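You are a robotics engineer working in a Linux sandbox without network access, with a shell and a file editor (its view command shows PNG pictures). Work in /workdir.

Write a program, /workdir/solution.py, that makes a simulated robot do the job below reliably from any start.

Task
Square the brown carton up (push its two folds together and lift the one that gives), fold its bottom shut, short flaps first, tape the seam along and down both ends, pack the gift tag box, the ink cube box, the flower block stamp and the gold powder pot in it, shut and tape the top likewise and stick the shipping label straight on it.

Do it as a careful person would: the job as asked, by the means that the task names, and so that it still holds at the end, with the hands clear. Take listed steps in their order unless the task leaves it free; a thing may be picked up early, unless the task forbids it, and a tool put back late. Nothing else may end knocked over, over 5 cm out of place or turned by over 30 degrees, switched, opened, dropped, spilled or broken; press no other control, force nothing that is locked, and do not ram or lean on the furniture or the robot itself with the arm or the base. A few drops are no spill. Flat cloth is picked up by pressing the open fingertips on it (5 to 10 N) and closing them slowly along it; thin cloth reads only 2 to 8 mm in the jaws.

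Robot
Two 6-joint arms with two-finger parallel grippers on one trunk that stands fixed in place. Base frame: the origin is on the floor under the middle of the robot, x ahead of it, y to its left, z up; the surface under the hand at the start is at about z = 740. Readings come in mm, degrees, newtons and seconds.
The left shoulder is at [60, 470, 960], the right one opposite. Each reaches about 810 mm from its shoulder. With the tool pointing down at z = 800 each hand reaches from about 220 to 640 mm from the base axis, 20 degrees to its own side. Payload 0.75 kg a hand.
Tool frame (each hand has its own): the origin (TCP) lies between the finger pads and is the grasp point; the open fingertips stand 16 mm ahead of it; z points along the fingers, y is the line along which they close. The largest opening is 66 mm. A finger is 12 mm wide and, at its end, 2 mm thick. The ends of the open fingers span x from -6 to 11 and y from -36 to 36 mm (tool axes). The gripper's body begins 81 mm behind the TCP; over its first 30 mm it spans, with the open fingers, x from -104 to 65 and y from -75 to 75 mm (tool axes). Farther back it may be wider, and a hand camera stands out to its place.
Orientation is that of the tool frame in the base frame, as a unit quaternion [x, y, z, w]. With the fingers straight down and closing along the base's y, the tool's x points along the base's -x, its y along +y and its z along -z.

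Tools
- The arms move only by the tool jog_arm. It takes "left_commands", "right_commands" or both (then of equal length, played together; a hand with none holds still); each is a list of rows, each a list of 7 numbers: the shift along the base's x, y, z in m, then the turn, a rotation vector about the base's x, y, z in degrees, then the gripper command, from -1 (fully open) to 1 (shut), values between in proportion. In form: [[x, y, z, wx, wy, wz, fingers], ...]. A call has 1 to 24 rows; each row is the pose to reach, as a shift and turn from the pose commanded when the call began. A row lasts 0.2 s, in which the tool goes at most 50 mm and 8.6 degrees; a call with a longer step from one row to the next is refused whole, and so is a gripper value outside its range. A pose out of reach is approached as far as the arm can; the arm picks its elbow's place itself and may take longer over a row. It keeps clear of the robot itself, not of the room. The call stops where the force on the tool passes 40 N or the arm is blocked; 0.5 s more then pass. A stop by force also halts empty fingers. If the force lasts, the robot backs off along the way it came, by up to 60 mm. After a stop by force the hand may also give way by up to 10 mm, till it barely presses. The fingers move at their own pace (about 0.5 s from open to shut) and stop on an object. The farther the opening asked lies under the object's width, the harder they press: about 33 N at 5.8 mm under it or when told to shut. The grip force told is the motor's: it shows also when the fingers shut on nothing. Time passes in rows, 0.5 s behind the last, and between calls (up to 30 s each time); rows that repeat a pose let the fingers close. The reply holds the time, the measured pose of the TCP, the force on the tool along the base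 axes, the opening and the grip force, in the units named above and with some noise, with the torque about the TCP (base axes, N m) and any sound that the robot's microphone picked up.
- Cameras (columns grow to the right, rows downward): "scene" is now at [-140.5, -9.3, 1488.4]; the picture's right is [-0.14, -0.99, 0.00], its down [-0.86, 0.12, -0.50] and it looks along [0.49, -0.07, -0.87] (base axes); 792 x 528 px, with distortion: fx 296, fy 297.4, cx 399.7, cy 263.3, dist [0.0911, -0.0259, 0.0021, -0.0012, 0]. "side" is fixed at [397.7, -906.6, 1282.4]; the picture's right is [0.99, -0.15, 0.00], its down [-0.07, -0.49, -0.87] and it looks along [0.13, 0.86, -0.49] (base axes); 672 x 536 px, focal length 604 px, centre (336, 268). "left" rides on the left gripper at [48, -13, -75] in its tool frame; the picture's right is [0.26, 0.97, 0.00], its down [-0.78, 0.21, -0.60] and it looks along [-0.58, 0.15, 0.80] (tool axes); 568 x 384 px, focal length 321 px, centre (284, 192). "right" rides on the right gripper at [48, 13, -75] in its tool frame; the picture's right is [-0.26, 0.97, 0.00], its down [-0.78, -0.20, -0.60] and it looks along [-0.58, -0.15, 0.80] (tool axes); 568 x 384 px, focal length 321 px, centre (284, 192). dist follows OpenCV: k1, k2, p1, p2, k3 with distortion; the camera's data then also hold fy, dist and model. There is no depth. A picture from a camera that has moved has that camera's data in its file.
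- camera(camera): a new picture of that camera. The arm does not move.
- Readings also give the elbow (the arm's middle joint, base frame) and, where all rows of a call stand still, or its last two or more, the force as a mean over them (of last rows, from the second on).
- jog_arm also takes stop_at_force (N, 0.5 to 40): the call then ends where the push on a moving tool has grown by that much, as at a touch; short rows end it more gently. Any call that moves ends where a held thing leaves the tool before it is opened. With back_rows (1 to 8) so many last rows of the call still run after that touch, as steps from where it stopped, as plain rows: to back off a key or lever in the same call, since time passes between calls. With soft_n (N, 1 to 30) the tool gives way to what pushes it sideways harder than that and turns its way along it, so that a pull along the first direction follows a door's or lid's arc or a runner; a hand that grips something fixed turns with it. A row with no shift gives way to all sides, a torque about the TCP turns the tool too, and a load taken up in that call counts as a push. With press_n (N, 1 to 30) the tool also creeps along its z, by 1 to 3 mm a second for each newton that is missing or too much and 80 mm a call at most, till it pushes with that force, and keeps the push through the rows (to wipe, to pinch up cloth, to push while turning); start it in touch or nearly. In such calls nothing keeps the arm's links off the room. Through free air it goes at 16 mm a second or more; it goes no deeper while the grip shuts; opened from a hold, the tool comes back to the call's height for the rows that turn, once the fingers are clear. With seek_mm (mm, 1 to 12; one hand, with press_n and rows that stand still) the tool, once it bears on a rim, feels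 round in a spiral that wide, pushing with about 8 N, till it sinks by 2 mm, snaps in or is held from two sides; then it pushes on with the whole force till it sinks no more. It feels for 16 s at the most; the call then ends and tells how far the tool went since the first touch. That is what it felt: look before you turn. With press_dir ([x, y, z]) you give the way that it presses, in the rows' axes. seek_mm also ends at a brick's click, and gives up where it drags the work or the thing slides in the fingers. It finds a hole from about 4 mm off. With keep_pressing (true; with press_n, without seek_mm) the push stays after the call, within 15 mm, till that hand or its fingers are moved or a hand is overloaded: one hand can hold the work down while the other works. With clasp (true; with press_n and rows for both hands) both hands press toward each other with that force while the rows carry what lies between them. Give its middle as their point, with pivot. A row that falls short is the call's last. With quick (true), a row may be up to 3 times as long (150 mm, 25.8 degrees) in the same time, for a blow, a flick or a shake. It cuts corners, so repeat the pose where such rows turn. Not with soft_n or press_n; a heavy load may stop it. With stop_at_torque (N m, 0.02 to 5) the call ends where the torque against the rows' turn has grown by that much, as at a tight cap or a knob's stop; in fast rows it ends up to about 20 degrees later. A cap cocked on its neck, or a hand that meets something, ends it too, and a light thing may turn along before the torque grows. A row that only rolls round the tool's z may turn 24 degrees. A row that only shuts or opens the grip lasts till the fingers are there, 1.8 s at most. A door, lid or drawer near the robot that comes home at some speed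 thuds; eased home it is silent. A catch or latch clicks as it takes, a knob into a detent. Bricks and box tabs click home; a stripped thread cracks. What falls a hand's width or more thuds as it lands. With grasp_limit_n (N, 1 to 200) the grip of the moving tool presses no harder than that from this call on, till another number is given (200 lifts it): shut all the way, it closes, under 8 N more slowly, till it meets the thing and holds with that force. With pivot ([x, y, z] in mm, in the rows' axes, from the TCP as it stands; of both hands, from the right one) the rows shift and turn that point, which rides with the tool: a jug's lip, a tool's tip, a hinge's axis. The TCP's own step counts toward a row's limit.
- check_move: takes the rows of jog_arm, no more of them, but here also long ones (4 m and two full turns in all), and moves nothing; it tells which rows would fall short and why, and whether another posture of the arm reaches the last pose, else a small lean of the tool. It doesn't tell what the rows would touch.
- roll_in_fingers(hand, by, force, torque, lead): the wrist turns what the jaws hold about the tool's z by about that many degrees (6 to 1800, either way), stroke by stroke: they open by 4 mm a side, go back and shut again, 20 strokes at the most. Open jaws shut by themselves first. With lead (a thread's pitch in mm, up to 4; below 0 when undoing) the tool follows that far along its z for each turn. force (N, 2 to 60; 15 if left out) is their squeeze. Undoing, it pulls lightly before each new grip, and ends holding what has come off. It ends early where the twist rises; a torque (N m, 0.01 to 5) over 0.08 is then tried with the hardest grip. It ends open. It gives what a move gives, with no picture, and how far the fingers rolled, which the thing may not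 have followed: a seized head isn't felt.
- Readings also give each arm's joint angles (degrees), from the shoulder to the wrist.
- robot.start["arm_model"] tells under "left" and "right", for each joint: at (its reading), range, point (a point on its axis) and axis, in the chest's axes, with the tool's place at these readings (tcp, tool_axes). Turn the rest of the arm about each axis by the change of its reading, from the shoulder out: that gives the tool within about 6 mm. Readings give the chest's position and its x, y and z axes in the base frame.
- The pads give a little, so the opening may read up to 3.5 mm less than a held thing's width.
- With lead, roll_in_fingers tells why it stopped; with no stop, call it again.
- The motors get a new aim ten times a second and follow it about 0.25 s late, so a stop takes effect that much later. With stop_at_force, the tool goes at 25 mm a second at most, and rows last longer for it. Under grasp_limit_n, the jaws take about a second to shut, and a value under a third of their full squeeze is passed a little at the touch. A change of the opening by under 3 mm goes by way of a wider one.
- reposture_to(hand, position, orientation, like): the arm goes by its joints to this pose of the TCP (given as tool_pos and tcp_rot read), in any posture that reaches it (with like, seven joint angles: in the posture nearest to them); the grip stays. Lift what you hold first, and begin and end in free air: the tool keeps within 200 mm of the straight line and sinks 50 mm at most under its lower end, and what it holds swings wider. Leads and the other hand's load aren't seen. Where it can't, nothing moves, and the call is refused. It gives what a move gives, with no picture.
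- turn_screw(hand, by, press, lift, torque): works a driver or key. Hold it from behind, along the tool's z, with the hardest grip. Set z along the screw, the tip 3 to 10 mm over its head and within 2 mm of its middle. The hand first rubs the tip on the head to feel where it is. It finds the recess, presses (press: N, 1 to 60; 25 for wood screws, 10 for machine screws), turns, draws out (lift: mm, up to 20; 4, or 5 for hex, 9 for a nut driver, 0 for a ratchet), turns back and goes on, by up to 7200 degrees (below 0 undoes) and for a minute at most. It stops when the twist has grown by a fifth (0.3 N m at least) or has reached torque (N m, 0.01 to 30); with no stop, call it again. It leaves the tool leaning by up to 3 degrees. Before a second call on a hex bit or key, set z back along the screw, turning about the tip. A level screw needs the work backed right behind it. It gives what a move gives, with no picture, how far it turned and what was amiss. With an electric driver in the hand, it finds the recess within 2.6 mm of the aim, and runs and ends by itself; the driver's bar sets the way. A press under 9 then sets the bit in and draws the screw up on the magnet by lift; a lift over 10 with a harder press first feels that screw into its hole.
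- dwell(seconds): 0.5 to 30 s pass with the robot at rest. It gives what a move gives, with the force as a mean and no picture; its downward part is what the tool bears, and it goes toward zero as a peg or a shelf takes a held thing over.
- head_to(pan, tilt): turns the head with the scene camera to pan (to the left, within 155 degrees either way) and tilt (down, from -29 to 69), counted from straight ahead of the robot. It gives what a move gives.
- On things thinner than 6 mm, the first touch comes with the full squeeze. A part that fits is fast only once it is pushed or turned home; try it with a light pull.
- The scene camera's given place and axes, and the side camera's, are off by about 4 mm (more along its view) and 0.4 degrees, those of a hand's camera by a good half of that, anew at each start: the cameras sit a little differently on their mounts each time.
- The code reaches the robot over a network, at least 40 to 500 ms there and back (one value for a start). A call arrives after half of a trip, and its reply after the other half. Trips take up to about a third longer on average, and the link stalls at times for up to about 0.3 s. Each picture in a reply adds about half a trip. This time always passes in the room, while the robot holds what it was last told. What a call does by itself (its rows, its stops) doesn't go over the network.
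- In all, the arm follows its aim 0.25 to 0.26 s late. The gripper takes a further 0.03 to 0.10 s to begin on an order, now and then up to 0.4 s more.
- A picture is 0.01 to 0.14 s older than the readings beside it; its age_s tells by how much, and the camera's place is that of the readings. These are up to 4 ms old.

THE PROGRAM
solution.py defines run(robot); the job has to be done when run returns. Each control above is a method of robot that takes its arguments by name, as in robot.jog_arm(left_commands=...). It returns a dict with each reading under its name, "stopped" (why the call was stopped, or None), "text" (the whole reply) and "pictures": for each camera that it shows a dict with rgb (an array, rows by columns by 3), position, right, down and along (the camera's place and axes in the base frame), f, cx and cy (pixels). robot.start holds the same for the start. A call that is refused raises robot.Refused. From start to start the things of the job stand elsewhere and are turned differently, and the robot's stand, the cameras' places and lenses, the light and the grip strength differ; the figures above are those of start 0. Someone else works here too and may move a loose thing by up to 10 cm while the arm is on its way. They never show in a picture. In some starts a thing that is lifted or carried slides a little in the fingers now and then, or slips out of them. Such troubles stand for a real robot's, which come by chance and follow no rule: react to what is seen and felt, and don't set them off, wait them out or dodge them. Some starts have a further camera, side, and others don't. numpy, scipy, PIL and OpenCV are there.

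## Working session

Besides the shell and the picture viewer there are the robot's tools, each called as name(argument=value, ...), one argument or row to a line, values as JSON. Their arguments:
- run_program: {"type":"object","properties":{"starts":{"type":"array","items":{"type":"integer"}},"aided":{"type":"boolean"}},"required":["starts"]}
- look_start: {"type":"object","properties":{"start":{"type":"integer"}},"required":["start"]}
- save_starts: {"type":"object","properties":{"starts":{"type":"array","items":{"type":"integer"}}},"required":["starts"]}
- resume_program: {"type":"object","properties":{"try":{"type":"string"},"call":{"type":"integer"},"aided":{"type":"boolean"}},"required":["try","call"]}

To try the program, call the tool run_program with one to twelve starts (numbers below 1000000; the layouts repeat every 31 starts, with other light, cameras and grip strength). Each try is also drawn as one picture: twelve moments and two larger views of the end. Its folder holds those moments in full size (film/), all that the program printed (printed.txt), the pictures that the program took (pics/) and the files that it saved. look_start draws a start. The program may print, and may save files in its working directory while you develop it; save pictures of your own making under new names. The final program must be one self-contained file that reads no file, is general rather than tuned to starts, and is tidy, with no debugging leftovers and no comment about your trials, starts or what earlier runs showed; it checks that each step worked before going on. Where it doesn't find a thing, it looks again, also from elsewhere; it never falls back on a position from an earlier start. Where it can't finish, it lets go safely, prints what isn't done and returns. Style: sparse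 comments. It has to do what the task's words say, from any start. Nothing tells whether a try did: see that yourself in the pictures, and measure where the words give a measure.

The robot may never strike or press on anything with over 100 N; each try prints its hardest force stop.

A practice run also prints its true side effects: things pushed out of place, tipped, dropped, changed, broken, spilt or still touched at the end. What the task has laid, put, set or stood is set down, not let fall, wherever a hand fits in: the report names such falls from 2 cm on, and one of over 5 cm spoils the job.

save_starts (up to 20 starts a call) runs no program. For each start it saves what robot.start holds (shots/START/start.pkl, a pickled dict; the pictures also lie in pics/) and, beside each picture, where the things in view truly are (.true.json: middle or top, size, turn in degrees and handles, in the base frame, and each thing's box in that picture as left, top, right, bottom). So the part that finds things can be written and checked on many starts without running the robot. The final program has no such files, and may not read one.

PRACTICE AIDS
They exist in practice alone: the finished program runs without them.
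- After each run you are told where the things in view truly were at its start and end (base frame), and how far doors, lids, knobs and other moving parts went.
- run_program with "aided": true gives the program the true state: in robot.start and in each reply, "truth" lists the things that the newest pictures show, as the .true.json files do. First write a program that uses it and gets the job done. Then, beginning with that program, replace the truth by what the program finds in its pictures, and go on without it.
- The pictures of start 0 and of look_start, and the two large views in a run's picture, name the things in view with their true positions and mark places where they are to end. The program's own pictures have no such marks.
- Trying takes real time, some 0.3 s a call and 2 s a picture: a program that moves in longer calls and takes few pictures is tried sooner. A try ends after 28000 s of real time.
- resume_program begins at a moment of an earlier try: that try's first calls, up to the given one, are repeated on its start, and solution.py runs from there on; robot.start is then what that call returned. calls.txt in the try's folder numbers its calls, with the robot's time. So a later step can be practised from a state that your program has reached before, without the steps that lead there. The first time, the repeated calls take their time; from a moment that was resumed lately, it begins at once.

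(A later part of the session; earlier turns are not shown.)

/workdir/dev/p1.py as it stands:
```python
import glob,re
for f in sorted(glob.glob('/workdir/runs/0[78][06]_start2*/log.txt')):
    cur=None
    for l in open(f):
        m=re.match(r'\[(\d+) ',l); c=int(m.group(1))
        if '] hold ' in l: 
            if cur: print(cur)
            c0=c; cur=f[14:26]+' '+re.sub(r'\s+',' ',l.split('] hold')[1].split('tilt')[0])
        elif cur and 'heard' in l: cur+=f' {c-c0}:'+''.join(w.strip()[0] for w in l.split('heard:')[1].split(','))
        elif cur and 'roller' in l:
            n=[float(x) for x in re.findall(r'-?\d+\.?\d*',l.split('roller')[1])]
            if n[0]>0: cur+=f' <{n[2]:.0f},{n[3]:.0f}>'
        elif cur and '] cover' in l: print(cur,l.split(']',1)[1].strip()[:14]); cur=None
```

```bash
cd /workdir; cat src/f_things.py | sed -n '150,400p'; python3 dev/p1.py | tail -50
```

```text
    def find(self, views, *_):
        """It is what covers the mat; the slots between the upper flaps tell its ends apart."""
        starts = [] if self.pose is None else [self.pose]
        xs = np.arange(-400, 401, 4.0)
        X, Y = np.meshgrid(xs, xs, indexing="ij")
        points = grid(self.mat + EZ * 5, xs, xs)
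        cover = np.nan_to_num(views[0].sample(views[0].brown - 2 * views[0].green, points)) * inside(X, Y, *(MAT - 4))
        best = (0.35, [])
        for yaw in range(0, 180, 3):
            kernel = inside(X * cos(yaw) + Y * sin(yaw), Y * cos(yaw) - X * sin(yaw), *self.HALF)[45:-45, 45:-45]
            score = cv2.filter2D(cover, -1, kernel / kernel.sum(), borderType=cv2.BORDER_CONSTANT)
            i, j = np.unravel_index(score.argmax(), score.shape)
            if score[i, j] > best[0]:
                best = (score[i, j], [Pose(points[i, j] - EZ * 5, self.mat.R @ rz(yaw + k)) @ self.MIDDLE.inv()
                                      for k in (0, 180)])
        angles = np.arange(1.0, 60, 1.5) if self.angle > 5 else np.array([self.angle])
        lower = np.concatenate([wire((-105, s * 121, 2), (102, s * 121, 2)) for s in (1, -1)])
        parts = [Part([self.outline(a) for a in angles])]
        if self.angle > 5:
            parts.append(Part([lower], blocks=self.solids()))
        fits = []
        for start in starts + best[1]:
            edges = [Edges(view, start(self.MIDDLE.p), 270, "brown") for view in views]
            pose, shapes, quality, count = match(edges, start, parts, *((30, 8) if self.angle > 5 else (10, 4)))
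            fits.append(((quality - 0.3) * count, quality, pose, angles[shapes[0]]))
        _, quality, pose, angle = max(fits, key=lambda fit: fit[0], default=(0, 0, None, 0))
        if quality > 0.42:
            self.pose, self.angle = pose, angle
        return quality > 0.42


def the_goods():
    return [Good("ink cube box", (104, 38, 26), "purple"), Good("gift tag box", (84, 52, 30), "teal"),
            Good("flower block stamp", (62, 42, 27), "dark"), Good("gold powder pot", (48, 48, 41), "white")]


# ---------------------------------------------------------------- finding things

def furniture(rig, view):
    """Blocks for the robot's own stand, the instruction sheet and the trays."""
    room = own_stand()
    beyond = grid(rig.mat, np.arange(190, 450, 4.0), np.arange(-500, 500, 4.0))
    for pixels in blobs(view.sample(view.colour("white"), beyond) > 0.5, 1200)[:1]:
        P = rig.mat.local(beyond[tuple(pixels.T)])
        foot = P[P[:, 0] < P[:, 0].min() + 70]
        x, (low, high) = foot[:, 0].min() - 5, np.percentile(foot[:, 1], (0, 100))
        room += [block(rig.mat, (x + back, low, 0), (x + 220, high, z)) for back, z in ((0, 60), (30, 140), (70, 300))]
    around = grid(rig.mat + EZ * 45, np.arange(-200, 500, 4.0), np.arange(-720, 720, 4.0))
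    cloth = cv2.morphologyEx((view.sample(view.colour("teal or purple"), around) > 0.5).astype(np.uint8),
                             cv2.MORPH_OPEN, disc(9))
    for pixels in blobs(cloth, 700):
        P = rig.mat.local(around[tuple(pixels.T)])
        room.append(block(rig.mat, (*P.min(0)[:2] - 25, 0), (*P.max(0)[:2] + 20, 70)))
    return room


def outlooks(rig, hand, spot):
    """Pictures of a place: by the scene camera, by a hand's camera from above, and with the head turned."""
    yield [rig.look("scene")]
    for pitch, yaw in ((85, 0), (65, 30), (65, -30)):
        pose = survey_pose(hand, spot, SIDE[hand] * heading(spot - SHOULDER[hand]) + yaw, pitch, 0, 360)
        if rig[hand].cargo is None and ease(rig, hand, [pose], without=(), touching=()) > 0.5:
            travel(rig, hand, pose, grip=OPEN)
            yield [rig.look(hand)]
    park(rig, hand)
    rig.call("head_to", pan=float(heading(spot - vec(-140, 0, 0))), tilt=50)
    view = rig.look("scene")
    rig.call("head_to", pan=2, tilt=50)
    yield [view]


def seek(rig, hand, thing, near, reach):
    found = any(thing.find(views, near, reach) for views in outlooks(rig, hand, near))
    require(found, f"the {thing.name} was not found")


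def survey(rig):
    """Calibrates on the mat and finds everything on the table."""
    calibrate(rig)
    view = rig.look("scene")
    rig.things = {"table": [block(rig.mat, (-MAT[0] - 35, -1200, -140), (900, 1200, 0))], "room": furniture(rig, view)}
    goods = the_goods()
    for thing in [Flat(rig.mat), Gun(), Label()] + goods:
        hand = "left" if thing in goods or thing.name == "carton" else "right"
        near = rig.mat.p if thing.name == "carton" else rig.mat(20, -SIDE[hand] * 370, 0)
        if not thing.find([view], near, 360):
            seek(rig, hand, thing, near, 360)
        rig.things[thing.name] = thing
    rig.things["board"] = [block(Pose(good.pose.p, goods[0].pose.R), (-72, -42, -8), (72, 42, 0)) for good in goods]


def close_in(rig, hand, thing, plan, grip, margin=20.0):
    """Brings a hand before a thing and looks whether that is still there.

    plan gives the hand's poses in the thing's frame, the waiting pose first. Returns them in the room's."""
    for _ in range(4):
        before, poses = thing.pose, plan()
        travel(rig, hand, *[before @ pose for pose in poses], grip=grip, margin=margin)
        rig.settle(hand, within=1.5)
        views = [rig.look(hand), rig.look("scene")]
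        if not any(thing.find(some, before.p, 130) for some in (views, views[:1], views[1:])):
            park(rig, hand)
            seek(rig, hand, thing, before.p, 200)
        elif isinstance(thing, Good) and abs(wrap(thing.pose.yaw - before.yaw)) > 90:
            thing.pose = thing.pose @ Pose(NOTHING, rz(180))
        far, angle = before.apart(thing.pose)
        if far < 12 and angle < 10 and rig[hand].target.apart(before @ poses[0])[0] < 5:
            return [thing.pose @ pose for pose in poses]
    raise Failed(f"the {thing.name} did not stay where it was")


def put_down(rig, hand, place, grip):
    """Sets what a hand holds down at a place."""
    arm = rig[hand]
    rest = place @ arm.hold
    travel(rig, hand, rest + EZ * (110 if arm.load else 80), rest)
    rig.go(hand, rest + EZ * 15)
    rig.settle(hand)
    rig.go(hand, rest - EZ * 2, speed=4)
    require(arm.width > 10, f"the {arm.held.name} slipped out")
    require(arm.pose.apart(rest)[0] < 25, f"something is in the {arm.held.name}'s way")
    thing = arm.release()
    thing.pose, rig.things[thing.name] = place, thing
    rig.go(hand, rest)
    rig.jaws(hand, grip)
    rig.go(hand, rest + EZ * 70)


def merit(fit):
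    _, quality, count = fit
    return (quality - 0.3) * count


def track(rig, loose=0, reach=25):
    """Fits the carton, or the likeliest of other shapes that it may have taken, to new pictures."""
    box = rig.things["carton"]
    views = [rig.look("scene")]
    fits = [shape.fit(views, reach, reach / 2, loose) for shape in box.leanings()]
    if max(fit[1] for fit in fits) < (0.42 if box.shut() else 0.47) or box.expected:
        views += [rig.look(hand) for hand in HANDS]
        fits += [shape.fit(views, wide, wide / 2.5, loose)
                 for shape in (box, *box.expected) for wide in (reach, 60, 120)]
    fitted, quality, count = max(fits, key=merit)
    require(quality > 0.36 and count > 60, "the carton is not as it should be")
    box.pose, box.flaps, box.shear, box.taped = fitted.pose, fitted.flaps, fitted.shear, fitted.taped
    box.expected = ()
    return box


076_start202  [ 0. -0. -0.] [-0. 1.3 -0. ]  <126,-55> 4:r <100,-41> 5:rr <99,4> 6:rrr 11:rrr 12:r 14:r 19:s cover 38 [50 5
076_start202  [-0. 0. -0.] [ 0. 4.4 -0. ]  <127,-52> 4:rsr <103,-41> 5:rrr <95,10> 6:rr 7:r 13:rr 14:r 15:rsr 16:r 17:s cover 38 [39 4
076_start203  [ 1.5 -0. 1.1] [-0. 8.4 0. ]  <125,-54> <104,-42> 4:rs
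076_start203  [0. 0. 0.] [ 0. -0. 0.]  <127,-50> 5:r <103,-38> 6:rrr <95,12> 7:rrr 14:rrr 15:r 16:rr 18:s cover 38 [56 5
076_start203  [-0. 0. 0.] [-0. 1.8 -0. ]  <126,-50> 5:rsr <100,-39> 6:rr <93,9> 7:rrr 14:rrr 16:rr 17:sr 18:s cover 38 [53 5
076_start204  [0.3 0. 0.4] [-0. -0. -0.]  <125,-51> 5:r <101,-39> 6:rrr <92,9> 7:rrr 9:r 12:rrr 14:rr 16:s cover 38 [56 5
076_start204  [ 0. -0. 0.] [0. 0.5 0. ]  <126,-49> 5:rsr <100,-37> 6:rr <92,9> 7:rrr 8:r 14:rrr 16:rr 17:sr 18:s cover 38 [47 4
076_start205  [ 0. -0. -0.] [0. 2.6 0. ]  <124,-55> 4:r <104,-42> 5:rrr <95,9> 6:rrr 10:r 13:rr 15:rr 17:s cover 38 [53 5
076_start205  [ 0. -0. 0.] [-0. -0. -0.]  <126,-52> 5:rsr <105,-40> 6:rr <96,8> 7:rrr 14:rrr 16:rr 17:sr 18:s cover 38 [46 4
076_start206  [-0. 0. -0.] [ 0. 7.1 -0. ]  <125,-50> 5:r <102,-38> 6:rrr <94,12> 7:rr 12:rrr 16:s cover 38 [52 5
076_start206  [-0. 0. -0.] [-0. 3.1 -0. ]  <126,-50> <102,-38> 6:rs
076_start206  [-0.6 0. -0.3] [ 0. -0.8 0. ]  <126,-50> <100,-38>
076_start206  [-9.5 0. -9. ] [ 0. -0. 0.]  <126,-49> 5:r <94,-39> 6:rr <90,11> 7:rrr 13:rrr 14:r 17:s cover 38 [51 5
076_start206  [-0. 0. 0.] [0. 0.8 0. ]  <128,-50> 5:r <102,-37> 6:rrr <94,14> 7:rr 13:rrr 14:r 18:s cover 38 [53 5
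076_start206  [-5.7 0. -4.7] [-0. 1.7 0. ]  <130,-50> 5:r <101,-37> 6:rr <93,12> 7:rr 13:rrr 14:r 17:s cover 38 [52 5
076_start207  [ 0. -0. -0.] [0. 2.6 0. ]  <127,-51> 5:r <104,-38> 6:rr <96,10> 7:rrr 9:r 14:rr 16:r 18:s cover 38 [49 5
076_start207  [-0. 0. -0.] [0. 1.8 0. ]  <127,-51> 5:rsr <104,-38> 6:rrr <96,10> 7:rrr 18:s
076_start207  [ 0. -0. -0.] [-0. -0.8 -0. ]  <126,-52> 4:rsr <105,-40> 5:rrr <97,10> 6:rrr 17:s
076_start207  [0. 0. 0.] [-0. -0.8 -0. ]  <127,-51> 5:rsr <104,-39> 6:rrr <97,11> 7:rrr 14:rr 15:r 16:rrsr 17:r 18:s cover 38 [43 4
076_start208  [ 0.7 -0. 1.5] [0. 1.3 0. ]  <126,-54> <104,-41>
076_start208  [0. 0. 0.] [-0. -0. -0.]  <126,-52> <102,-41>
076_start209  [-0. 0. -0.] [ 0. 2.1 -0. ]  <125,-49> 5:r <103,-36> 6:rr <82,15> 7:rrr 14:rrr 16:r 18:s cover 38 [54 5
076_start209  [ 0. -0. 0.] [-0. 1.8 0. ]  <127,-50> 5:rsr <103,-38> 6:rrr <95,9> 7:rrr 14:rrr 16:rr 17:srr 18:s cover 38 [53 5
076_start210  [-0. 0. -0.] [-0. 1.8 -0. ]  <126,-51> 5:r <102,-38> 6:rr <94,10> 7:rrr 12:rrr 14:rr 16:s cover 38 [57 5
076_start210  [ 0. -0. 0.] [-0. 3.5 -0. ]  <128,-52> 5:rsr <101,-39> 6:rrr <94,10> 7:rrr 14:rrr 15:r 16:rrsr 18:s cover 38 [48 4
076_start211  [-0. 0. -0.] [0. 1.3 0. ]  <127,-50> 5:r <101,-38> 6:rrr <94,10> 7:rrr 14:rr 15:r 16:rr 18:s cover 38 [53 5
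076_start211  [ 0. -0. -0.] [0. 0.5 0. ]  <126,-48> 5:rsr <103,-36> 6:r <92,13> 7:rrr 14:rrr 16:rr 17:sr 18:s cover 38 [52 5
080_start212  [-0. 0. -0.] [0. 8.9 0. ]  <125,-51> 4:rr <103,-10> 5:r <95,10> 6:rrr 7:r 8:r 13:rr 15:rr 17:s cover 38 [54 5
080_start212  [-0. 0. -0.] [-0. 0.8 0. ]  <126,-52> 4:rsrr <103,-12> 5:r <95,12> 6:rrr 13:rrr 14:r 15:rrsr 17:s cover 38 [52 5
080_start213  [-0. -0. -0.] [0. 0.8 0. ]  <126,-51> 5:rr <103,-12> 6:r <95,10> 7:rrr 14:rrr 16:rr 18:s cover 38 [57 5
080_start213  [ 0.4 -0. 2.8] [-0. 0.8 -0. ]  <126,-50> 5:rsrr <102,-12> 6:r <94,12> 7:rr 8:r 14:rrr 16:rrsr 17:r 18:s cover 38 [49 5
080_start214  [-0. 0. -0.] [0. 7. 0.]  <125,-48> 5:rr <105,-9> 6:r <95,14> 7:rrr 14:rrr 16:rr 18:s cover 38 [51 5
080_start214  [-0. 0. -0.] [0. 2.6 0. ]  <127,-51> 5:rsrr <104,-13> 6:r <95,10> 7:rrr 14:rrr 16:rrsr 18:s cover 38 [47 4
080_start215  [0.1 0. 0.1] [-0. 8.4 -0. ]  <126,-49> 5:rr <104,-10> 6:r <91,14> 7:rrr 12:rrr 14:r 16:s cover 38 [54 5
080_start215  [-0. 0. 0.] [-0. 4.4 -0. ]  <126,-47> 5:rsrr <100,-9> <93,12> 7:rrr 14:rrr 16:rrsr 18:s cover 38 [44 4
080_start216  [-0. 0. -0.] [ 0. 7.1 -0. ]  <127,-49> 5:rr <97,-12> <91,9> 7:rrr 14:rrr 15:r 16:rr 18:s cover 38 [57 5
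080_start217  [ 0. -0. 0.] [-0. 5.8 -0. ]  <124,-50> 5:rr <102,-10> 6:r <94,12> 7:rr 8:r 12:rrr 13:r 14:rr 16:s cover 38 [52 5
080_start217  [ 0. -0. 0.] [-0. 4. -0.]  <125,-47> 5:rsrr <101,-10> <93,11> 7:rrr 8:r 14:rrr 16:rrsr 18:s cover 38 [41 4
080_start218  [-0. 0. -0.] [0. 1.8 0. ]  <126,-54> 4:r <100,-14> 5:r <99,1> 6:rr 7:r 11:rrr 12:r 14:r 16:s cover 38 [43 4
080_start218  [-0. 0. -0.] [0. 4.8 0. ]  <125,-52> 5:rsrr <100,-12> <93,9> 7:rrr 9:r 14:rr 15:r 16:rrsr 18:s cover 38 [38 3
080_start219  [ 0. -0. 0.] [-0. 2.2 -0. ]  <126,-49> 5:rr <101,-9> 6:r <93,14> 7:rrr 12:rrr 14:rr 16:s cover 38 [56 5
080_start219  [ 0. -0. 0.1] [-0. 0.5 0. ]  <125,-53> 4:rsrr <100,-14> 5:r <94,10> 6:rrr 13:rrr 15:rrsr 16:r 17:s cover 38 [48 4
080_start220  [-0. 0. -0.] [0. 2.1 0. ]  <126,-49> 5:rr <102,-10> <95,10> 7:rrr 14:rrr 16:rr 18:s cover 38 [52 5
080_start220  [ 0.1 -0. 0.1] [0. 2.6 0. ]  <125,-49> 5:rsrr <100,-10> <93,9> 7:rrr 14:rrr 16:rrsr 18:s cover 38 [51 5
080_start221  [0. 0. 0.] [-0. 2.1 -0. ]  <124,-56> 3:r <103,-16> 4:rr <95,8> 5:rrr 12:rrr 13:r 14:r 16:s cover 38 [49 4
080_start221  [ 0. -0. 0.] [-0. 0.5 -0. ]  <126,-51> 5:rsrr <102,-14> 6:r <95,9> 7:rrr 14:rrr 16:rrsr 17:r 18:s cover 38 [48 4
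080_start222  [-0. 0. -0.] [0. 0. 0.]  <127,-50> 5:rr <103,-10> 6:r <94,9> 7:rrr 14:rrr 16:r 18:s cover 38 [56 5
080_start222  [ 0.7 -0. 0.9] [ 0. -0. 0.]  <126,-47> 5:rsrr <100,-8> <92,10> 7:rrr 14:rrr 16:rrsr 18:s cover 38 [50 5
080_start223  [ 0.7 -0. 1.1] [ 0. -0. 0.]  <126,-50> 5:rr <102,-10> 6:r <95,11> 7:rrr 14:rrr 16:rr 18:s cover 38 [55 5
080_start223  [-0. 0. -0.] [0. 0. 0.]  <126,-50> 5:rsrr <102,-11> <94,9> 7:rrr 14:rrr 16:rrsr 18:s cover 38 [51 5
```

```bash
cd /workdir; ls runs/082_start231 runs/082_start234; cat runs/082_start231/printed.txt runs/082_start234/printed.txt; sed -n '1,6p' runs/082_start231/calls.txt | cut -c1-250; wc -l runs/082_start23[14]/calls.txt; ls runs/082_start231/pics | grep png | tr '\n' ' '; echo; ls runs/082_start234/pics | grep png | tr '\n' ' '
```

```text
runs/082_start231:
calls.txt
film
film.png
pics
printed.txt
solution.py

runs/082_start234:
calls.txt
film
film.png
pics
printed.txt
solution.py
Not done, because the tape did not take: tape the bottom, put the gun back, turn the carton over, spread the flaps, pack the goods, fold the top, tape the top, put the gun back, bring the carton to the label, peel the label off, stick it on
Not done, because the right arm does not reach [ 576. -199. 1066.]: tape the top, put the gun back, bring the carton to the label, peel the label off, stick it on
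1 3.8 s jog_arm
2 5.1 s head_to
3 5.4 s camera
4 7.6 s reposture_to
5 7.9 s camera
6 10.6 s reposture_to
  373 runs/082_start231/calls.txt
  505 runs/082_start234/calls.txt
  878 total
000_left.png 000_right.png 000_scene.png 000_side.png 004_scene.png 006_left.png 009_left.png 011_left.png 014_left.png 016_left.png 019_left.png 021_left.png 024_left.png 028_right.png 030_right.png 033_right.png 035_right.png 038_right.png 040_right.png 043_scene.png 048_scene.png 049_left.png 050_right.png 059_scene.png 063_scene.png 064_left.png 065_right.png 080_scene.png 084_scene.png 085_left.png 086_right.png 105_scene.png 109_scene.png 117_scene.png 120_scene.png 129_scene.png 134_scene.png 145_scene.png 156_scene.png 166_scene.png 172_scene.png 176_right.png 177_scene.png 185_scene.png 187_scene.png 199_scene.png 205_scene.png 206_scene.png 234_scene.png 235_scene.png 242_scene.png 248_scene.png 257_scene.png 263_scene.png 264_scene.png 294_scene.png 295_scene.png 302_scene.png 306_scene.png 312_scene.png 313_scene.png 320_scene.png 327_scene.png 337_scene.png 343_scene.png 352_scene.png 356_scene.png 357_scene.png 364_scene.png 369_scene.png 382_scene.png 383_left.png 384_right.png 
000_left.png 000_right.png 000_scene.png 000_side.png 003_scene.png 005_left.png 008_left.png 010_left.png 013_left.png 015_left.png 018_left.png 020_left.png 024_right.png 027_right.png 029_right.png 032_right.png 034_right.png 037_right.png 039_right.png 042_scene.png 046_scene.png 047_left.png 048_right.png 057_scene.png 065_scene.png 066_left.png 067_right.png 082_scene.png 086_scene.png 087_left.png 088_right.png 106_scene.png 111_scene.png 119_scene.png 122_scene.png 132_scene.png 137_scene.png 148_scene.png 159_scene.png 169_scene.png 175_scene.png 179_right.png 180_scene.png 189_scene.png 191_scene.png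 202_scene.png 208_scene.png 209_scene.png 235_scene.png 236_scene.png 241_scene.png 244_scene.png 260_scene.png 268_scene.png 275_scene.png 280_scene.png 284_scene.png 285_scene.png 289_left.png 290_scene.png 299_scene.png 306_scene.png 311_left.png 312_scene.png 321_scene.png 328_scene.png 330_left.png 331_scene.png 340_scene.png 347_scene.png 350_left.png 351_scene.png 360_scene.png 371_scene.png 378_scene.png 383_scene.png 391_scene.png 401_scene.png 411_scene.png 417_scene.png 421_right.png 422_scene.png 431_scene.png 433_scene.png 443_scene.png 447_scene.png 448_scene.png 477_scene.png 478_scene.png 485_scene.png 492_scene.png 501_scene.png 505_scene.png 506_scene.png 513_scene.png 524_scene.png 529_scene.png 
```

```bash
cd /workdir; cat src/j_pack.py
```

```text
# ---------------------------------------------------------------- carrying the carton between the hands

CORNER = vec(LENGTH + CARD, -WIDTH - CARD, 0)
TILTS = (32, 40, 48, 56)


def clasp(hand, tilt, gap, z, roll, skew):
    """An open hand round one of two opposite corners, in the carton's frame. The right one may come askew."""
    side, a = (0, 135 - skew) if hand == "right" else (180, 135)
    tips = CORNER - 33 * vec(sin(a), cos(a), 0) - gap * vec(cos(a), sin(a), 0)
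    return Pose(EZ * z, rz(side)) @ tip_at(tips, aim(a, tilt, roll))


def clasp_ease(rig, U, tilt, *manner):
    return (ease(rig, h, [U @ clasp(h, tilt, gap, *manner) for gap in (42, 0)], strain=13.4) for h in HANDS)


def carry(rig, ends, route, rate_end, manners, expected=()):
    """Takes the carton by two corners to the first good one of ends.

    route(start, tilt, *end) gives the carton's poses, each with the hands' tilt."""
    box, feet = rig.things["carton"], footprints(rig)

    def poses(hand, way):
        apart = [pose @ clasp(hand, tilt, 42, *manner) for pose, tilt in (way[0], way[-1])]
        return apart[:1] + [pose @ clasp(hand, tilt, 0, *manner) for pose, tilt in way] + apart[1:]

    def rate(option):
        yield (floor_gap(feet, option[0], BOX_HALF) + 5) / 35
        yield (100 - overhang(rig, option[0], BOX_HALF)) / 50
        for h in HANDS:
            yield ease(rig, h, poses(h, route(box.pose, tilt, *option)), strain=13.4, clear=6)
        yield from rate_end(option[0])

    tilt, *manner = choose([(tilt, *manner) for manner in manners for tilt in TILTS],
                           lambda way: (2 * r for r in clasp_ease(rig, box.pose, *way)), "to clasp the carton")
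    option = choose(ends, rate, "to move the carton")
    for h in HANDS:
        travel(rig, h, *poses(h, route(box.pose, tilt, *option)), grip=OPEN)
    way = route(track(rig).pose, tilt, *option)
    rig.move({h: box.pose @ clasp(h, tilt, 14, *manner) for h in HANDS}, speed=10)
    rig.settle(*HANDS)
    stops = [{h: (pose @ clasp(h, tilt, 0, *manner), None, -SIDE[h] * 11 * pose.R @ unit(CORNER)) for h in HANDS}
             for pose, tilt in way]
    rig.move(stops[0], speed=4)
    box.expected = expected
    rig.move(*stops[1:-1], speed=12)
    rig.move(stops[-1], speed=6)
    rig.move({h: poses(h, way)[-1] for h in HANDS}, speed=8)
    box.pose, box.expected = option[0], ()


def shift(rig, ends, rate_end):
    """Carries the carton just over the table."""
    def route(start, tilt, end):
        return [(start, tilt)] + [(start.towards(end, t) + EZ * 4, tilt) for t in (0, 0.33, 0.66, 1)] + [(end, tilt)]

    carry(rig, [(U,) for U in ends], route, rate_end, [(12, 0, skew) for skew in (0, 12, 22)])
    track(rig)


def turn_over(rig):
    """Turns the carton about its diagonal and sets it on its taped bottom."""
    box, axle, manner = rig.things["carton"], Pose(-EZ * 16, rz(heading(CORNER))), (-16, 180, 0)
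    if not box.taped:
        return
    if max(min(clasp_ease(rig, box.pose, tilt, *manner)) for tilt in TILTS) < 0.25:
        shift(rig, spots(440, 60, ON_FLAPS, (-50, -65, -35), 80), lambda U: clasp_ease(rig, U, TILTS[0], *manner))
    turned = Carton(Pose((425, 35, ON_END), rz(-100)))
    turned.flaps.update({(n, -1): 90.0 for n in SHORT + LONG})

    def route(start, tilt, end, sense):
        down, high = end @ Pose(NOTHING, rx(180)), Pose((430, end.p[1] - 20, 925), rz(-75))
        return ([(start, tilt), (start + EZ * 30, tilt - 5)]
                + [(high @ Pose(NOTHING, rx(sense * a)) @ axle.inv(), 15 * cos(a)) for a in range(0, 181, 15)]
                + [(down + EZ * 25, -30), (down + EZ * 2, -34)])

    def rate(U):
        yield from closing_ease(rig, U, -50)
        for hand, n in zip(HANDS * 2, (LEFT, RIGHT, BACK, FRONT)):
            yield spreading_slope(rig, U, hand, n)[0] / 0.7
        for name in PLACES:
            yield max(stowing_ease(rig, U, rig.things[name], less) for less in PLACES[name][4]) / 0.7

    ends = [(U, sense) for U in spots(410, 25, ON_END, (-102, -92, -110), 100) for sense in (1, -1)]
    carry(rig, ends, route, rate, [manner], [turned])
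    box.flaps, box.taped = turned.flaps, False
    track(rig, 9)


# ---------------------------------------------------------------- packing

# x, y and yaw in the carton; the hand's best pitch, by how much less it still clears the rim, and its offset.
PLACES = {"gift tag box": (-57, 19, 0, 90, (0, 8, 16), 8),
          "ink cube box": (47, -24, 0, 78, (0, 8, -8), 0),
          "flower block stamp": (40, 39, 90, 72, (0, 8, -8), 0),
          "gold powder pot": (-45, -45, -90, 78, (0, 8, 16, -8, -16), 0)}


def spreading(U, n, yaw, pitch):
    """A hand's tips come down inside a flap, bend it far outwards and rise again."""
    way = ((0, 105, 30), (0, 62, 30 if n[0] else 22), (-15, 62, 7), (-30, 62, 5), (-45, 60, 4), (-60, 58, 4),
           (-85, 54, 3), (-105, 52, 3), (-70, 60, 4), (-40, 75, 10), (-25, 115, 10))
    return [tip_at((U @ Carton.hinge(n, angle))(r, 0, -gap), aim(yaw, pitch)) for angle, r, gap in way]


def spreading_slope(rig, U, hand, n):
    yaw = {LEFT: -85, RIGHT: 70, BACK: -75, FRONT: 65}[n]
    return easiest(rig, hand, lambda slope: spreading(U, n, *slope), [(yaw, pitch) for pitch in (59, 52, 45)])


def spread_flaps(rig):
    """Bends the top flaps outwards, opposite ones together, to make room for the hand."""
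    box = rig.things["carton"]
    for pair in ((LEFT, RIGHT), (BACK, FRONT)):
        if max(box.flaps[n, 1] for n in pair) < -30:
            continue
        styles = {h: (n, *spreading_slope(rig, box.pose, h, n)[1]) for h, n in zip(HANDS, pair)}
        for h in HANDS:
            travel(rig, h, *spreading(box.pose, *styles[h]), grip=SHUT, margin=15)
        track(rig)
        stops = [dict(zip(HANDS, poses)) for poses in zip(*[spreading(box.pose, *styles[h]) for h in HANDS])]
        rig.move(*stops[:-3], speed=10)
        rig.move(*stops[-3:], speed=15)
        box.flaps.update({(n, 1): -54 for n in pair})
    park(rig, "right")
    track(rig, 24)


def lowering(U, good):
    """A thing's poses on its way down to its place in the carton."""
    x, y, yaw = PLACES[good.name][:3]
    inner, end = (Pose((*U(a, b, 0)[:2], TABLE + 2 * CARD), U.R @ rz(yaw)) for a, b in ((0.8 * x, 0.75 * y), (x, y)))
    return [inner + EZ * 110, inner + EZ * 68, end + EZ * 42, end + EZ * 12, end]


def holding(good, less, lean=0):
    """The hand's pose on a thing, by some degrees less steep than it likes best and leaning sideways."""
    *_, pitch, _, off = PLACES[good.name]
    return tip_at((off, 0, good.top - 15), rx(lean) @ aim(0, pitch - less))


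def grips(good, stowing):
    """Ways to take a thing: by how much it is turned in the hand, and the hand's slopes."""
    away = heading(good.pose.p - SHOULDER["left"]) - good.pose.yaw
    turns = sorted((0, 180), key=lambda a: abs(wrap(a - away)))
    if good.round:
        turns = [away + a for a in (0, 30, -30, 60, -60, 90, -90)]
    slopes = ((0, 0), (8, 0), (-8, 0), (0, 8), (0, -8), (8, 8), (8, -8), (16, 0), (-16, 0), (24, 0), (8, 16), (8, -16))
    return [(a, less, lean) for less, lean in slopes for a in turns if not stowing or less in PLACES[good.name][4]]


def stowing_ease(rig, U, good, less):
    return ease(rig, "left", [pose @ holding(good, less) for pose in lowering(U, good)], strain=13.6, clear=0,
                without=(good.name, "carton"), width=good.size[1])


def grip_ease(rig, good, way, stowing):
    turned, less, lean = way
    grip, width = good.pose @ Pose(NOTHING, rz(turned)) @ holding(good, less, lean), good.size[1]
    yield 1.2 - abs(lean) / 25
    yield ease(rig, "left", [grip + EZ * 60, grip], strain=13.8, clear=2, without=(good.name,),
               touching=("table", "board"), width=min(66, width + 16))
    if stowing:
        yield stowing_ease(rig, rig.things["carton"].pose, good, less)


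def take_good(rig, good, stowing=True):
    arm, (length, width, height), chosen = rig["left"], good.size, []

    def plan():
        chosen[:] = choose(grips(good, stowing), lambda way: grip_ease(rig, good, way, stowing),
                           f"to grip the {good.name}")
        grip = Pose(NOTHING, rz(chosen[0])) @ holding(good, *chosen[1:])
        return [grip + EZ * 60, grip]

    above, grip = close_in(rig, "left", good, plan, opening(min(66, width + 16)))
    rig.go("left", above - EZ * 25)
    rig.settle("left", within=1)
    rig.go("left", grip, speed=12)
    rig.jaws("left", SHUT)
    require(abs(arm.width - width) < 7, f"the {good.name} was not gripped")
    good.pose = good.pose @ Pose(NOTHING, rz(chosen[0]))
    arm.held, arm.hold = rig.things.pop(good.name), holding(good, chosen[1])
    arm.cargo = np.array([(*arm.hold.local((s, 0, height / 2)), width / 2)
                          for s in np.linspace(-0.5, 0.5, 4) * (length - width)])
    rig.go("left", grip + EZ * 70, speed=15)


def fetch(rig, good):
    """Moves a thing that no single hold can both take and stow to a free place on the table."""
    take_good(rig, good, False)
    arm, half = rig["left"], good.size[:2] / 2
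    feet = np.concatenate([pose(rectangle(*size[:2], 0, 12)[:, 0]) for _, pose, size in obstacles(rig, ("table",))])

    def rate(place):
        yield floor_gap(feet, place, half) / 45
        yield ease(rig, "left", [place @ arm.hold + EZ * 80, place @ arm.hold], without=())

    place = choose(spots(480, 250, TABLE, (-30, -60, 0), 240, 30), rate, f"to set the {good.name} down")
    put_down(rig, "left", place, opening(min(66, good.size[1] + 16)))
    good.z = TABLE


def stow(rig):
    """Sets what the left hand holds on the carton's floor."""
    box, arm = rig.things["carton"], rig["left"]
    good, width = arm.held, arm.held.size[1]
    travel(rig, "left", *[pose @ arm.hold for pose in lowering(box.pose, good)], margin=15)
    way = lowering(track(rig).pose, good)
    rig.go("left", *[pose @ arm.hold for pose in way[:-1]], speed=12)
    rig.settle("left", within=1)
    rig.go("left", way[-1] @ arm.hold, speed=5)
    require(arm.width > width - 8, f"the {good.name} slipped out")
    require(arm.pose.p[2] - arm.target.p[2] < 12, f"the {good.name} did not reach the carton's floor")
    rig.jaws("left", opening(width + 7))
    good.pose, good.z, good.packed = way[-1], way[-1].p[2], True
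    rig.things[good.name] = arm.release()
    rig.go("left", way[-1] @ arm.hold + EZ * 25, way[0] @ arm.hold + EZ * 10, speed=15)


def next_good(rig, waiting):
    """The first that is easy to pack, else the easiest; and whether one hold does for taking and stowing it."""
    rated = []
    for good in waiting:
        rated.append((max(min(grip_ease(rig, good, way, True)) for way in grips(good, True)[:35]), good))
        if rated[-1][0] > 0.55:
            break
    rating, good = max(rated, key=lambda pair: pair[0])
    return good, rating > 0.2


def pack_goods(rig):
    if rig["left"].held is not None:
        stow(rig)
    while waiting := [rig.things[name] for name in PLACES if not rig.things[name].packed]:
        views = [rig.look("scene")]
        for good in waiting:
            good.find(views, good.pose.p, 120)
        good, directly = next_good(rig, waiting)
        if not directly:
            fetch(rig, good)
        take_good(rig, good)
        stow(rig)
    for name in PLACES:
        del rig.things[name]
```

```bash
cd /workdir; cat dev/mont.py dev/crop.py dev/g1.py; sed -n '1,150p' src/f_things.py
```

```text
import sys,cv2,numpy as np
ims=[cv2.imread(f) for f in sys.argv[2:]]
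ims=[cv2.resize(i,(640,int(640*i.shape[0]/i.shape[1]))) for i in ims if i is not None]
h=max(i.shape[0] for i in ims); ims=[cv2.copyMakeBorder(i,0,h-i.shape[0],0,0,0) for i in ims]
while len(ims)%2: ims.append(np.zeros_like(ims[0]))
cv2.imwrite(sys.argv[1],np.vstack([np.hstack(ims[i:i+2]) for i in range(0,len(ims),2)]))
import sys,cv2,glob,numpy as np
# crop.py out run x0 y0 x1 y1 zoom cols names...
out,run=sys.argv[1:3]; x0,y0,x1,y1=map(int,sys.argv[3:7]); z=float(sys.argv[7]); cols=int(sys.argv[8]); ims=[]
for n in sys.argv[9:]:
    f=[f for f in glob.glob(f'/workdir/runs/{run}/pics/{n}*') if not f.endswith('json')][0]; im=cv2.imread(f)
    im=cv2.resize(im[y0:y1,x0:x1] if 'scene' in f else im,(int((x1-x0)*z),int((y1-y0)*z)),interpolation=cv2.INTER_CUBIC); cv2.putText(im,n,(5,20),0,0.7,(0,255,255),2); ims.append(im)
while len(ims)%cols: ims.append(np.zeros_like(ims[0]))
cv2.imwrite(out,np.vstack([np.hstack(ims[i:i+cols]) for i in range(0,len(ims),cols)]))
import sys,json,glob
exec(open('/workdir/dev/tt.py').read().split('def ')[0]) if False else None
src=''.join(open(f).read() for f in sorted(glob.glob('/workdir/src/*.py')))
exec(compile(src,'lib','exec'))
d=open('/workdir/dev/devtools.py').read()
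class DEV: robot=None
exec(d[d.index('def tup'):d.index('def ckpt')])
np.set_printoptions(precision=1,suppress=True,linewidth=170)
def load(f): return dec(json.load(open('/workdir/runs/'+f))['state'])['rig']
# ---------------------------------------------------------------- the other things

def inside(X, Y, x, y):
    return (np.abs(X) <= x) & (np.abs(Y) <= y)


def band(X, Y, x, y, low, high):
    """The strip from low to high mm outside a rectangle."""
    return inside(X, Y, x + high, y + high) & ~inside(X, Y, x + low, y + low)


def ring(X, Y, low, high):
    return (np.hypot(X, Y) >= low) & (np.hypot(X, Y) <= high)


class Thing:
    """A loose thing. Its frame is level at height z; its pattern lies top above that."""

    name, z, top, yaws, swing, near_colour = "", TABLE, 0.0, range(0, 180, 10), 12, None
    pose, lost = None, False

    def blocks(self):
        return [(self.pose @ pose, half) for pose, half in self.solids()]

    def refine(self, views, pose, reach, swing, plane=WORLD.R):
        """The fitted pose, and the share of the outline that the pictures bear out."""
        wires = self.wires()
        edges = [Edges(v, pose.p, np.abs(wires).max() + 25 + reach, self.near_colour) for v in views]
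        pose, _, quality, count = match(edges, pose, [Part([wires], blocks=self.solids())], reach, swing, plane)
        return pose, quality * min(1, count / (0.4 * len(wires)))

    def guesses(self, view, near, reach):
        score, pose = search(view, self.z + self.top, self.pattern, self.yaws, near, reach)
        return [(pose - EZ * self.top, 8, self.swing)] if score > 0.05 else []

    def find(self, views, near, reach):
        """Looks for the thing within reach of a place and takes its pose, if it is there."""
        guesses = [guess for view in views for guess in self.guesses(view, near, reach)]
        if self.pose is not None:
            guesses.insert(0, (self.pose, 12, min(self.swing, 10)))
        fits = [self.refine(views, *guess) for guess in guesses]
        pose, quality = max(fits, key=lambda fit: fit[1], default=(None, 0))
        if quality > 0.45:
            self.pose = pose
        return quality > 0.45


class Good(Thing):
    """Something to pack; it stands on the order board."""

    z, packed = TABLE + 8, False

    def __init__(self, name, size, colour):
        self.name, self.size, self.colour, self.top = name, vec(*size), colour, size[2]
        self.round = size[0] == size[1]
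        if self.round or colour == "dark":
            self.yaws, self.swing = [0], 0 if self.round else 90

    def solids(self):
        x, y, z = self.size / 2
        return [block(WORLD, (-x, -y, 0), (x, y, 2 * z))]

    def pattern(self, X, Y):
        x, y, _ = self.size / 2
        if self.round:
            return [("white", ring(X, Y, 0, x - 4)), ("not white or teal or purple", ring(X, Y, x + 4, x + 14))] * 2
        if self.colour == "dark":
            return [("not light", ring(X, Y, 4, 12))] * 2 + [("brown or white", inside(X, Y, x, y))] + [
                ("light", ring(X - 19 * cos(a), Y - 19 * sin(a), 0, 3.5)) for a in range(0, 360, 45)]
        return [("white", inside(X, Y, x - 9, y - 8)), (self.colour, band(X, Y, x, y, -5, 1)),
                ("not white", band(X, Y, x, y, 2, 11)), ("white or " + self.colour, inside(X, Y, x, y))]

    def wires(self):
        x, y, z = self.size / 2
        if self.round:
            return circle(0, 0, 2 * z, x)
        return np.concatenate([rectangle(x, y, 2 * z, 5), rectangle(x, y, 0, 14)]
                              + [wire((a, b, 0), (a, b, 2 * z)) for a in (-x, x) for b in (-y, y)])


class Gun(Thing):
    """The tape gun, lying on its side: x runs from the handle's middle towards the roller."""

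    name, z, top, yaws, home = "tape gun", TABLE + 29, 24.0, range(0, 360, 10), None
    ROLL, ROLLER = vec(130.5, 25, 0), vec(231, -32, 0)
    BALLS = np.array([(x, 0, 0, 19) for x in range(-50, 70, 22)]
                     + [(128 + 27 * cos(a), 25 + 27 * sin(a), 0, 30) for a in range(0, 360, 45)]
                     + [(185, 0, 0, 26), (205, -24, -12, 15), (205, -24, 12, 15)]
                     + [(230, -37, z, 12) for z in (-14, 0, 14)], float)

    def solids(self):
        roll = [block(Pose(self.ROLL, rz(a)), (-53, -22, -29), (53, 22, 24)) for a in range(0, 180, 45)]
        return roll + [block(WORLD, (-60, -11, -29), (72, 11, 15)), block(WORLD, (170, -50, -29), (245, 10, 24))]

    def pattern(self, X, Y):
        x, y, _ = self.ROLL
        return [("teal", ring(X - x, Y - y, 0, 28)), ("brown", ring(X - x, Y - y, 41, 52)),
                ("teal", inside(X - 5, Y, 58, 10))]

    def wires(self):
        x, y, _ = self.ROLL
        return np.concatenate([circle(x, y, 25, 55), circle(x, y, 25, 38), rectangle(65, 11, 15, 7) + EX * 5.5])

    def wires_in_hand(self):
        (x, y, _), (a, b, _) = self.ROLL, self.ROLLER
        tape = [wire((x + 50, y + 23, z), (a - 12, b - 6, z), (a, b - 13, z), step=6) for z in (25, -25)]
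        return np.concatenate([circle(x, y, z, radius) for z, radius in ((25, 55), (25, 38), (-25, 55))] + tape
                              + [wire((a + 6.5, b - 11, -25), (a + 6.5, b - 11, 25), step=6)]
                              + [wire((-60, s, z), (50, s, z)) for s in (-9, 9) for z in (14, -14)])


class Label(Thing):
    """The shipping label on its feeder: x runs from its free end into the feeder."""

    name, z, near_colour, yaws = "shipping label", TABLE + 75, "white", range(-70, 71, 10)
    HALF, pinch = (57, 38), 0.0

    def solids(self):
        return [block(WORLD, (-33, -60, -75), (85, 60, 0))]

    def pattern(self, X, Y):
        rim = band(X, Y, *self.HALF, 5, 17)
        return [("white", inside(X, Y, *self.HALF)), ("white", band(X, Y, *self.HALF, -7, 0)), ("not white", rim),
                ("not brown", rim & (X > -30)), ("dark", rim & (X > -30))]

    def wires(self):
        return rectangle(*self.HALF, 0, 5)


class Flat(Thing):
    """The carton before it is squared, in the frame of its front wall, which lies underneath."""

    name, hidden_at = "carton", None
    MIDDLE, HALF = Pose((75, 0, 0), np.eye(3)), (180, 121)

    def __init__(self, mat):
        self.mat, self.angle = mat, 2.0

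    def solids(self):
        return [block(WORLD, (-105, -121, 0), (105 + 150 * cos(self.angle), 121, 4 + 150 * sin(self.angle)))]

    @staticmethod
    def outline(angle):
        """The upper two walls with their flaps, when the short walls have risen by angle."""
        fold = vec(-105, 0, 5) + vec(cos(angle), 0, sin(angle)) * 150
        slope = vec(cos(angle), 0, sin(angle))
        run = [(-slope * 150, 0), (-slope * 150, 117), (-slope * 3, 117), (-slope * 3, 44), (EX * 3, 44), (EX * 3, 121),
               (EX * 210, 121), (EX * 210, 0)]
        return np.concatenate([wire(*[fold + p + EY * s * y for p, y in run], step=9.1) for s in (1, -1)])
```

```bash
cd /workdir; cat src/c_space.py; ls runs/082_start225/pics | grep png | tr '\n' ' ' | cut -c900-; cat runs/082_start225/printed.txt
```

```text
# ---------------------------------------------------------------- keeping clear

def block(pose, low, high):
    """A box given by two corners in a frame, as (frame of its middle, half sizes)."""
    low, high = vec(*low), vec(*high)
    return Pose(pose((low + high) / 2), pose.R), np.abs(high - low) / 2


def own_stand():
    """The robot's platform and the feet of its arms."""
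    feet = [block(Pose(SHOULDER[h], rz(a)), (-85, -35, -130), (85, 35, 40)) for h in HANDS for a in range(0, 180, 45)]
    return [block(WORLD, (-300, -700, 600), (175, 700, 835))] + feet


def hand_balls(hand, width, cargo):
    """Balls (x, y, z, radius) in the tool frame that cover the cargo, the fingers and then the hand's body."""
    balls = [] if cargo is None else list(cargo)
    for z in (13, 4, -8, -22, -38, -55, -72):
        radius = min(2.5 + (16 - z) * 0.16, 12)
        spread = min(6 + (16 - z) * 0.3, 27) - radius
        balls += [(1.5 + a * spread, b * (width / 2 + radius - 1), z, radius) for a in (-1, 1) for b in (-1, 1)]
    balls += [(x, y, -97, 16) for x in (-8, 10) for y in np.linspace(-61, 61, 7)]
    s = SIDE[hand]
    balls += [(52, 13 * s, -92, 15), (32, 13 * s, -100, 10), (-10, 0, -135, 29), (-5, 0, -168, 29), (0, 0, -200, 33),
              (-55, 0, -138, 17), (-88, -6, -126, 26), (-88, 6, -126, 26)]
    return np.array(balls, float)


BODY = 22


def arm_balls(arm, q, local):
    tool, _, points = chain(arm.hand, q)
    forearm = points[3] + np.linspace(0.12, 1, 9)[:, None] * (points[2] - points[3])
    return arm.base(np.r_[tool(local[:, :3]), forearm]), np.r_[local[:, 3], 38, 40, 38, np.full(6, 30.0)]


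def obstacles(rig, without):
    """(name, frame, half sizes) of each block of the room and of the things."""
    return [(name, *part) for name, thing in rig.things.items() if name not in without
            for part in (thing if isinstance(thing, list) else thing.blocks())]


class Space:
    """What one arm has to keep clear of; its fingers and cargo may meet what is named in touching."""

    def __init__(self, rig, hand, without=(), touching=(), other=True, width=66, cargo=None):
        self.hand, self.arm = hand, rig[hand]
        self.local = hand_balls(hand, width, self.arm.cargo if cargo is None else cargo)
        self.names, frames, halves = zip(*obstacles(rig, without))
        self.axes, self.middles = np.array([f.R for f in frames]), np.array([f.p @ f.R for f in frames])
        self.halves = np.array(halves)
        self.allowed = np.outer(np.isin(self.names, touching), np.arange(len(self.local) + 9) < len(self.local) - BODY)
        mate = rig[HANDS[hand == "left"]]
        self.other = arm_balls(mate, mate.q, hand_balls(mate.hand, mate.width, mate.cargo)) if other else None

    def gaps(self, q):
        """The distance to each block and to the other arm."""
        centres, radii = arm_balls(self.arm, q, self.local)
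        out = np.abs(centres @ self.axes - self.middles[:, None]) - self.halves[:, None]
        gaps = np.linalg.norm(np.maximum(out, 0), axis=2) + np.minimum(out.max(2), 0) - radii
        gaps = np.where(self.allowed, 999, gaps).min(1)
        if self.other is None:
            return gaps
        return np.r_[gaps, (cdist(centres, self.other[0]) - radii[:, None] - self.other[1]).min()]

    def detour(self, q, other, rng):
        """Random joint angles near q: with the hand drawn back and up, or some joints on their way to other."""
        if rng.random() < 0.4:
            return q + ((other - q) * rng.random(6) + rng.normal(vec(0, -12, -8, 0, 0, 0), 14)) * rng.uniform(0.2, 1)
        pose = forward(self.hand, q)
        shift = (-pose.R[:, 2] * rng.uniform(0, 90) + EZ * rng.uniform(0, 90) + rng.normal(0, 20, 3)
                 + unit(SHOULDER[self.hand] - pose.p) * rng.uniform(0, 70))
        via = inverse(self.hand, pose + shift * rng.uniform(0.3, 1), q)
        if via is not None and rng.random() < 0.4:
            via[3:] += (other - via)[3:] * rng.random(3)
        return via

    def route(self, start, goal, margin=25.0):
        """Joint angles to pass through; the margin shrinks near ends that are themselves close to something."""
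        ends = [(q, self.gaps(q)) for q in (start, goal)]

        def free(a, b):
            way = joint_line(corners(a, b), 14)
            for q in way[np.argsort(-np.arange(len(way)) * 0.618 % 1)]:
                need = np.min([g - 2 + 0.15 * np.abs((q - e) * LEVER).sum() for e, g in ends], axis=0)
                if (self.gaps(q) < np.minimum(need, margin)).any():
                    return False
            return True

        if free(start, goal):
            return [goal]
        rng = np.random.default_rng(0)
        trees = [[[start]], [[goal]]]
        for attempt in range(1500):
            if attempt % 300 == 299:
                margin = max(margin * 0.7, 8)
            side = int(len(trees[0]) > len(trees[1])) if rng.random() < 0.7 else rng.integers(2)
            path = trees[side][rng.integers(len(trees[side]))]
            via = self.detour(path[-1], (goal, start)[side], rng)
            if via is None or abs(via[4]) < 15 or room(via) < 6 or not free(path[-1], via):
                continue
            trees[side].append(path + [via])
            for mate in sorted(trees[1 - side], key=lambda p: len(p) + rng.random())[:4] + trees[1 - side][-2:]:
                if free(via, mate[-1]):
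                    whole = path + [via] + mate[::-1]
                    whole = whole[::-1] if side else whole
                    short = [start]
                    while len(whole) > 1:
                        whole = whole[next(i for i in range(len(whole) - 1, 0, -1)
                                           if i == 1 or free(whole[0], whole[i])):]
                        short.append(whole[0])
                    return short[1:]
        raise Failed(f"no free way for the {self.hand} arm")


LEVER = vec(7, 6, 5, 2, 3, 1)


def corners(a, b):
    """From joint angles a to b; where the wrist passes through straight, the other joints wait."""
    if a[4] * b[4] > 0:
        return [a, b]
    middle = a + (b - a) * a[4] / (a[4] - b[4])
    return [a] + [middle + np.eye(6)[4] * 14 * np.sign(end[4]) for end in (a, b)] + [b]


def joint_line(way, step):
    out = []
    for a, b in zip(way, way[1:]):
        count = int(max(np.abs((b - a) * LEVER).sum() / step, np.abs(b - a).max() / 8)) + 1
        out += [a + (b - a) * t for t in np.arange(1, count + 1) / count]
    return np.array(out)


def follow(hand, q, poses):
    """The joint angles along straight moves through poses, and the least room to limits and wrist flips."""
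    track, least = [q], room(q)
    for a, b in zip(poses, poses[1:]):
        far, angle = a.apart(b)
        count = int(max(far / 20, angle / 8)) + 1
        for t in np.arange(1, count + 1) / count:
            q = inverse(hand, a.towards(b, t), track[-1])
            if q is None:
                return track, -1
            least = min(least, room(q), 35 - np.abs(q - track[-1]).max(), abs(q[4]) + 2)
            track.append(q)
    return track, least


def runs(arm, poses):
    """The ways in which an arm can follow poses."""
    poses = [arm.base.inv() @ pose for pose in poses]
    found = (follow(arm.hand, q, poses) for q in postures(arm.hand, poses[0]))
    return (run for run in found if run[1] > 1)


def posture_for(rig, hand, poses):
    """The posture in which to begin a run of poses, or None; of the roomy ones, the nearest."""
    arm = rig[hand]
    rated = [(min(least, 15) - np.abs(track[0] - arm.q).sum() / 50, track[0]) for track, least in runs(arm, poses)]
    return max(rated, key=lambda r: r[0])[1] if rated else None


def travel(rig, hand, *poses, grip=None, margin=25.0):
    """Goes through free air to the first pose, in a posture that suits the poses after it."""
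    arm = rig[hand]
    goal = posture_for(rig, hand, poses)
    require(goal is not None, f"the {hand} arm does not reach {np.round(poses[0].p)}")
    grip = arm.grip if grip is None else grip
    route = [arm.goal] + Space(rig, hand, width=max(arm.width, 33 * (1 - grip))).route(arm.goal, goal, margin)
    arm.trim = np.zeros(6)
    way = route[:1] + [q for a, b in zip(route, route[1:]) for q in corners(a, b)[1:]]
    for i, leg in enumerate(list(leg) for _, leg in itertools.groupby(way, lambda q: q[4] > 0)):
        if i:
            try:
                rig.swing(hand, arm.place(leg[0]), leg[0])
            except rig.robot.Refused:
                leg.insert(0, arm.goal)
        rig.play({hand: [(q, grip, NOTHING) for q in joint_line(leg, 55)]}, 1)
    if arm.adrift or np.abs(arm.q - goal).max() > 30:
        with contextlib.suppress(rig.robot.Refused):
            rig.swing(hand, poses[0], goal)
    require(arm.pose.apart(poses[0])[0] < 35, f"the {hand} arm did not arrive")


def park(rig, *hands):
    for hand in hands:
        if rig[hand].target.apart(rest_pose(hand))[0] > 5:
            travel(rig, hand, rest_pose(hand))


# ---------------------------------------------------------------- choosing among ways

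def ease(rig, hand, poses, load=None, strain=12.9, clear=12.0, without=("carton",), touching=("table",), **held):
    """How easily an arm runs through poses: 1 with room to spare, below 0 not at all."""
    best, space = -1, None
    for track, least in runs(rig[hand], poses):
        space = space or Space(rig, hand, without, touching, False, **held)
        track = track[::2] + track[-1:]
        gap = min(space.gaps(q).min() for q in track)
        torque = max(abs(weight_torque(hand, q, load)[1]) for q in track)
        best = max(best, min(least / 12, (gap + 3) / (clear + 3), (strain - torque) / 1.2))
        if best >= 1:
            break
    return best


def easiest(rig, hand, way, styles):
    """The rating and the style of the first way that is easy for an arm, else of the easiest."""
    rated = []
    for style in styles:
        rated.append((ease(rig, hand, way(style)), style))
        if rated[-1][0] > 0.7:
            break
    return max(rated, key=lambda pair: pair[0])


def choose(options, rate, purpose):
    """The first option whose ratings all reach 1, else the one whose worst rating is best."""
    best, chosen = 0, None
    for option in options:
        least = 1
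        for rating in rate(option):
            least = min(least, rating)
            if least <= best:
                break
        else:
            best, chosen = least, option
            if best == 1:
                break
    require(chosen is not None, f"there is no room {purpose}")
    return chosen


def spots(x, y, z, yaws, reach=130, step=20):
    """Level frames round a favourite place; the nearer ones and the first yaws come first."""
    offsets = np.arange(-(reach // step), reach // step + 1) * step
    ranked = sorted((np.hypot(a, b) + 2 * abs(yaw - yaws[0]), a, b, yaw) for a in offsets for b in offsets
                    for yaw in yaws if np.hypot(a, b) <= reach)
    return [Pose((x + a, y + b, z), rz(yaw)) for _, a, b, yaw in ranked]


def footprints(rig, *without):
    """Points round the foot of all that stands on the table."""
    return np.concatenate([pose(rectangle(*half[:2], 0, 12)[:, 0])
                           for _, pose, half in obstacles(rig, ("table", "carton") + without)])


def floor_gap(points, pose, half):
    """How far a level rectangle keeps from the points."""
    out = np.abs(pose.local(points)[..., :2]) - half
    return (np.linalg.norm(np.maximum(out, 0), axis=-1) + np.minimum(out.max(-1), 0)).min(-1)


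def overhang(rig, pose, half):
    """How far a level rectangle sticks out over the mat's near rim."""
    return -MAT[0] - rig.mat.local(pose(rectangle(*half, 0)[:, 0]))[:, 0].min()


cene.png 305_scene.png 308_scene.png 325_scene.png 333_scene.png 340_scene.png 345_scene.png 349_scene.png 350_scene.png 353_left.png 354_scene.png 368_scene.png 369_scene.png 373_left.png 374_scene.png 383_scene.png 388_scene.png 390_left.png 391_scene.png 399_scene.png 406_scene.png 411_left.png 412_scene.png 426_scene.png 427_scene.png 431_left.png 432_scene.png 446_scene.png 447_scene.png 
Not done, because there is no room to grip the gift tag box: pack the goods, fold the top, tape the top, put the gun back, bring the carton to the label, peel the label off, stick it on
```

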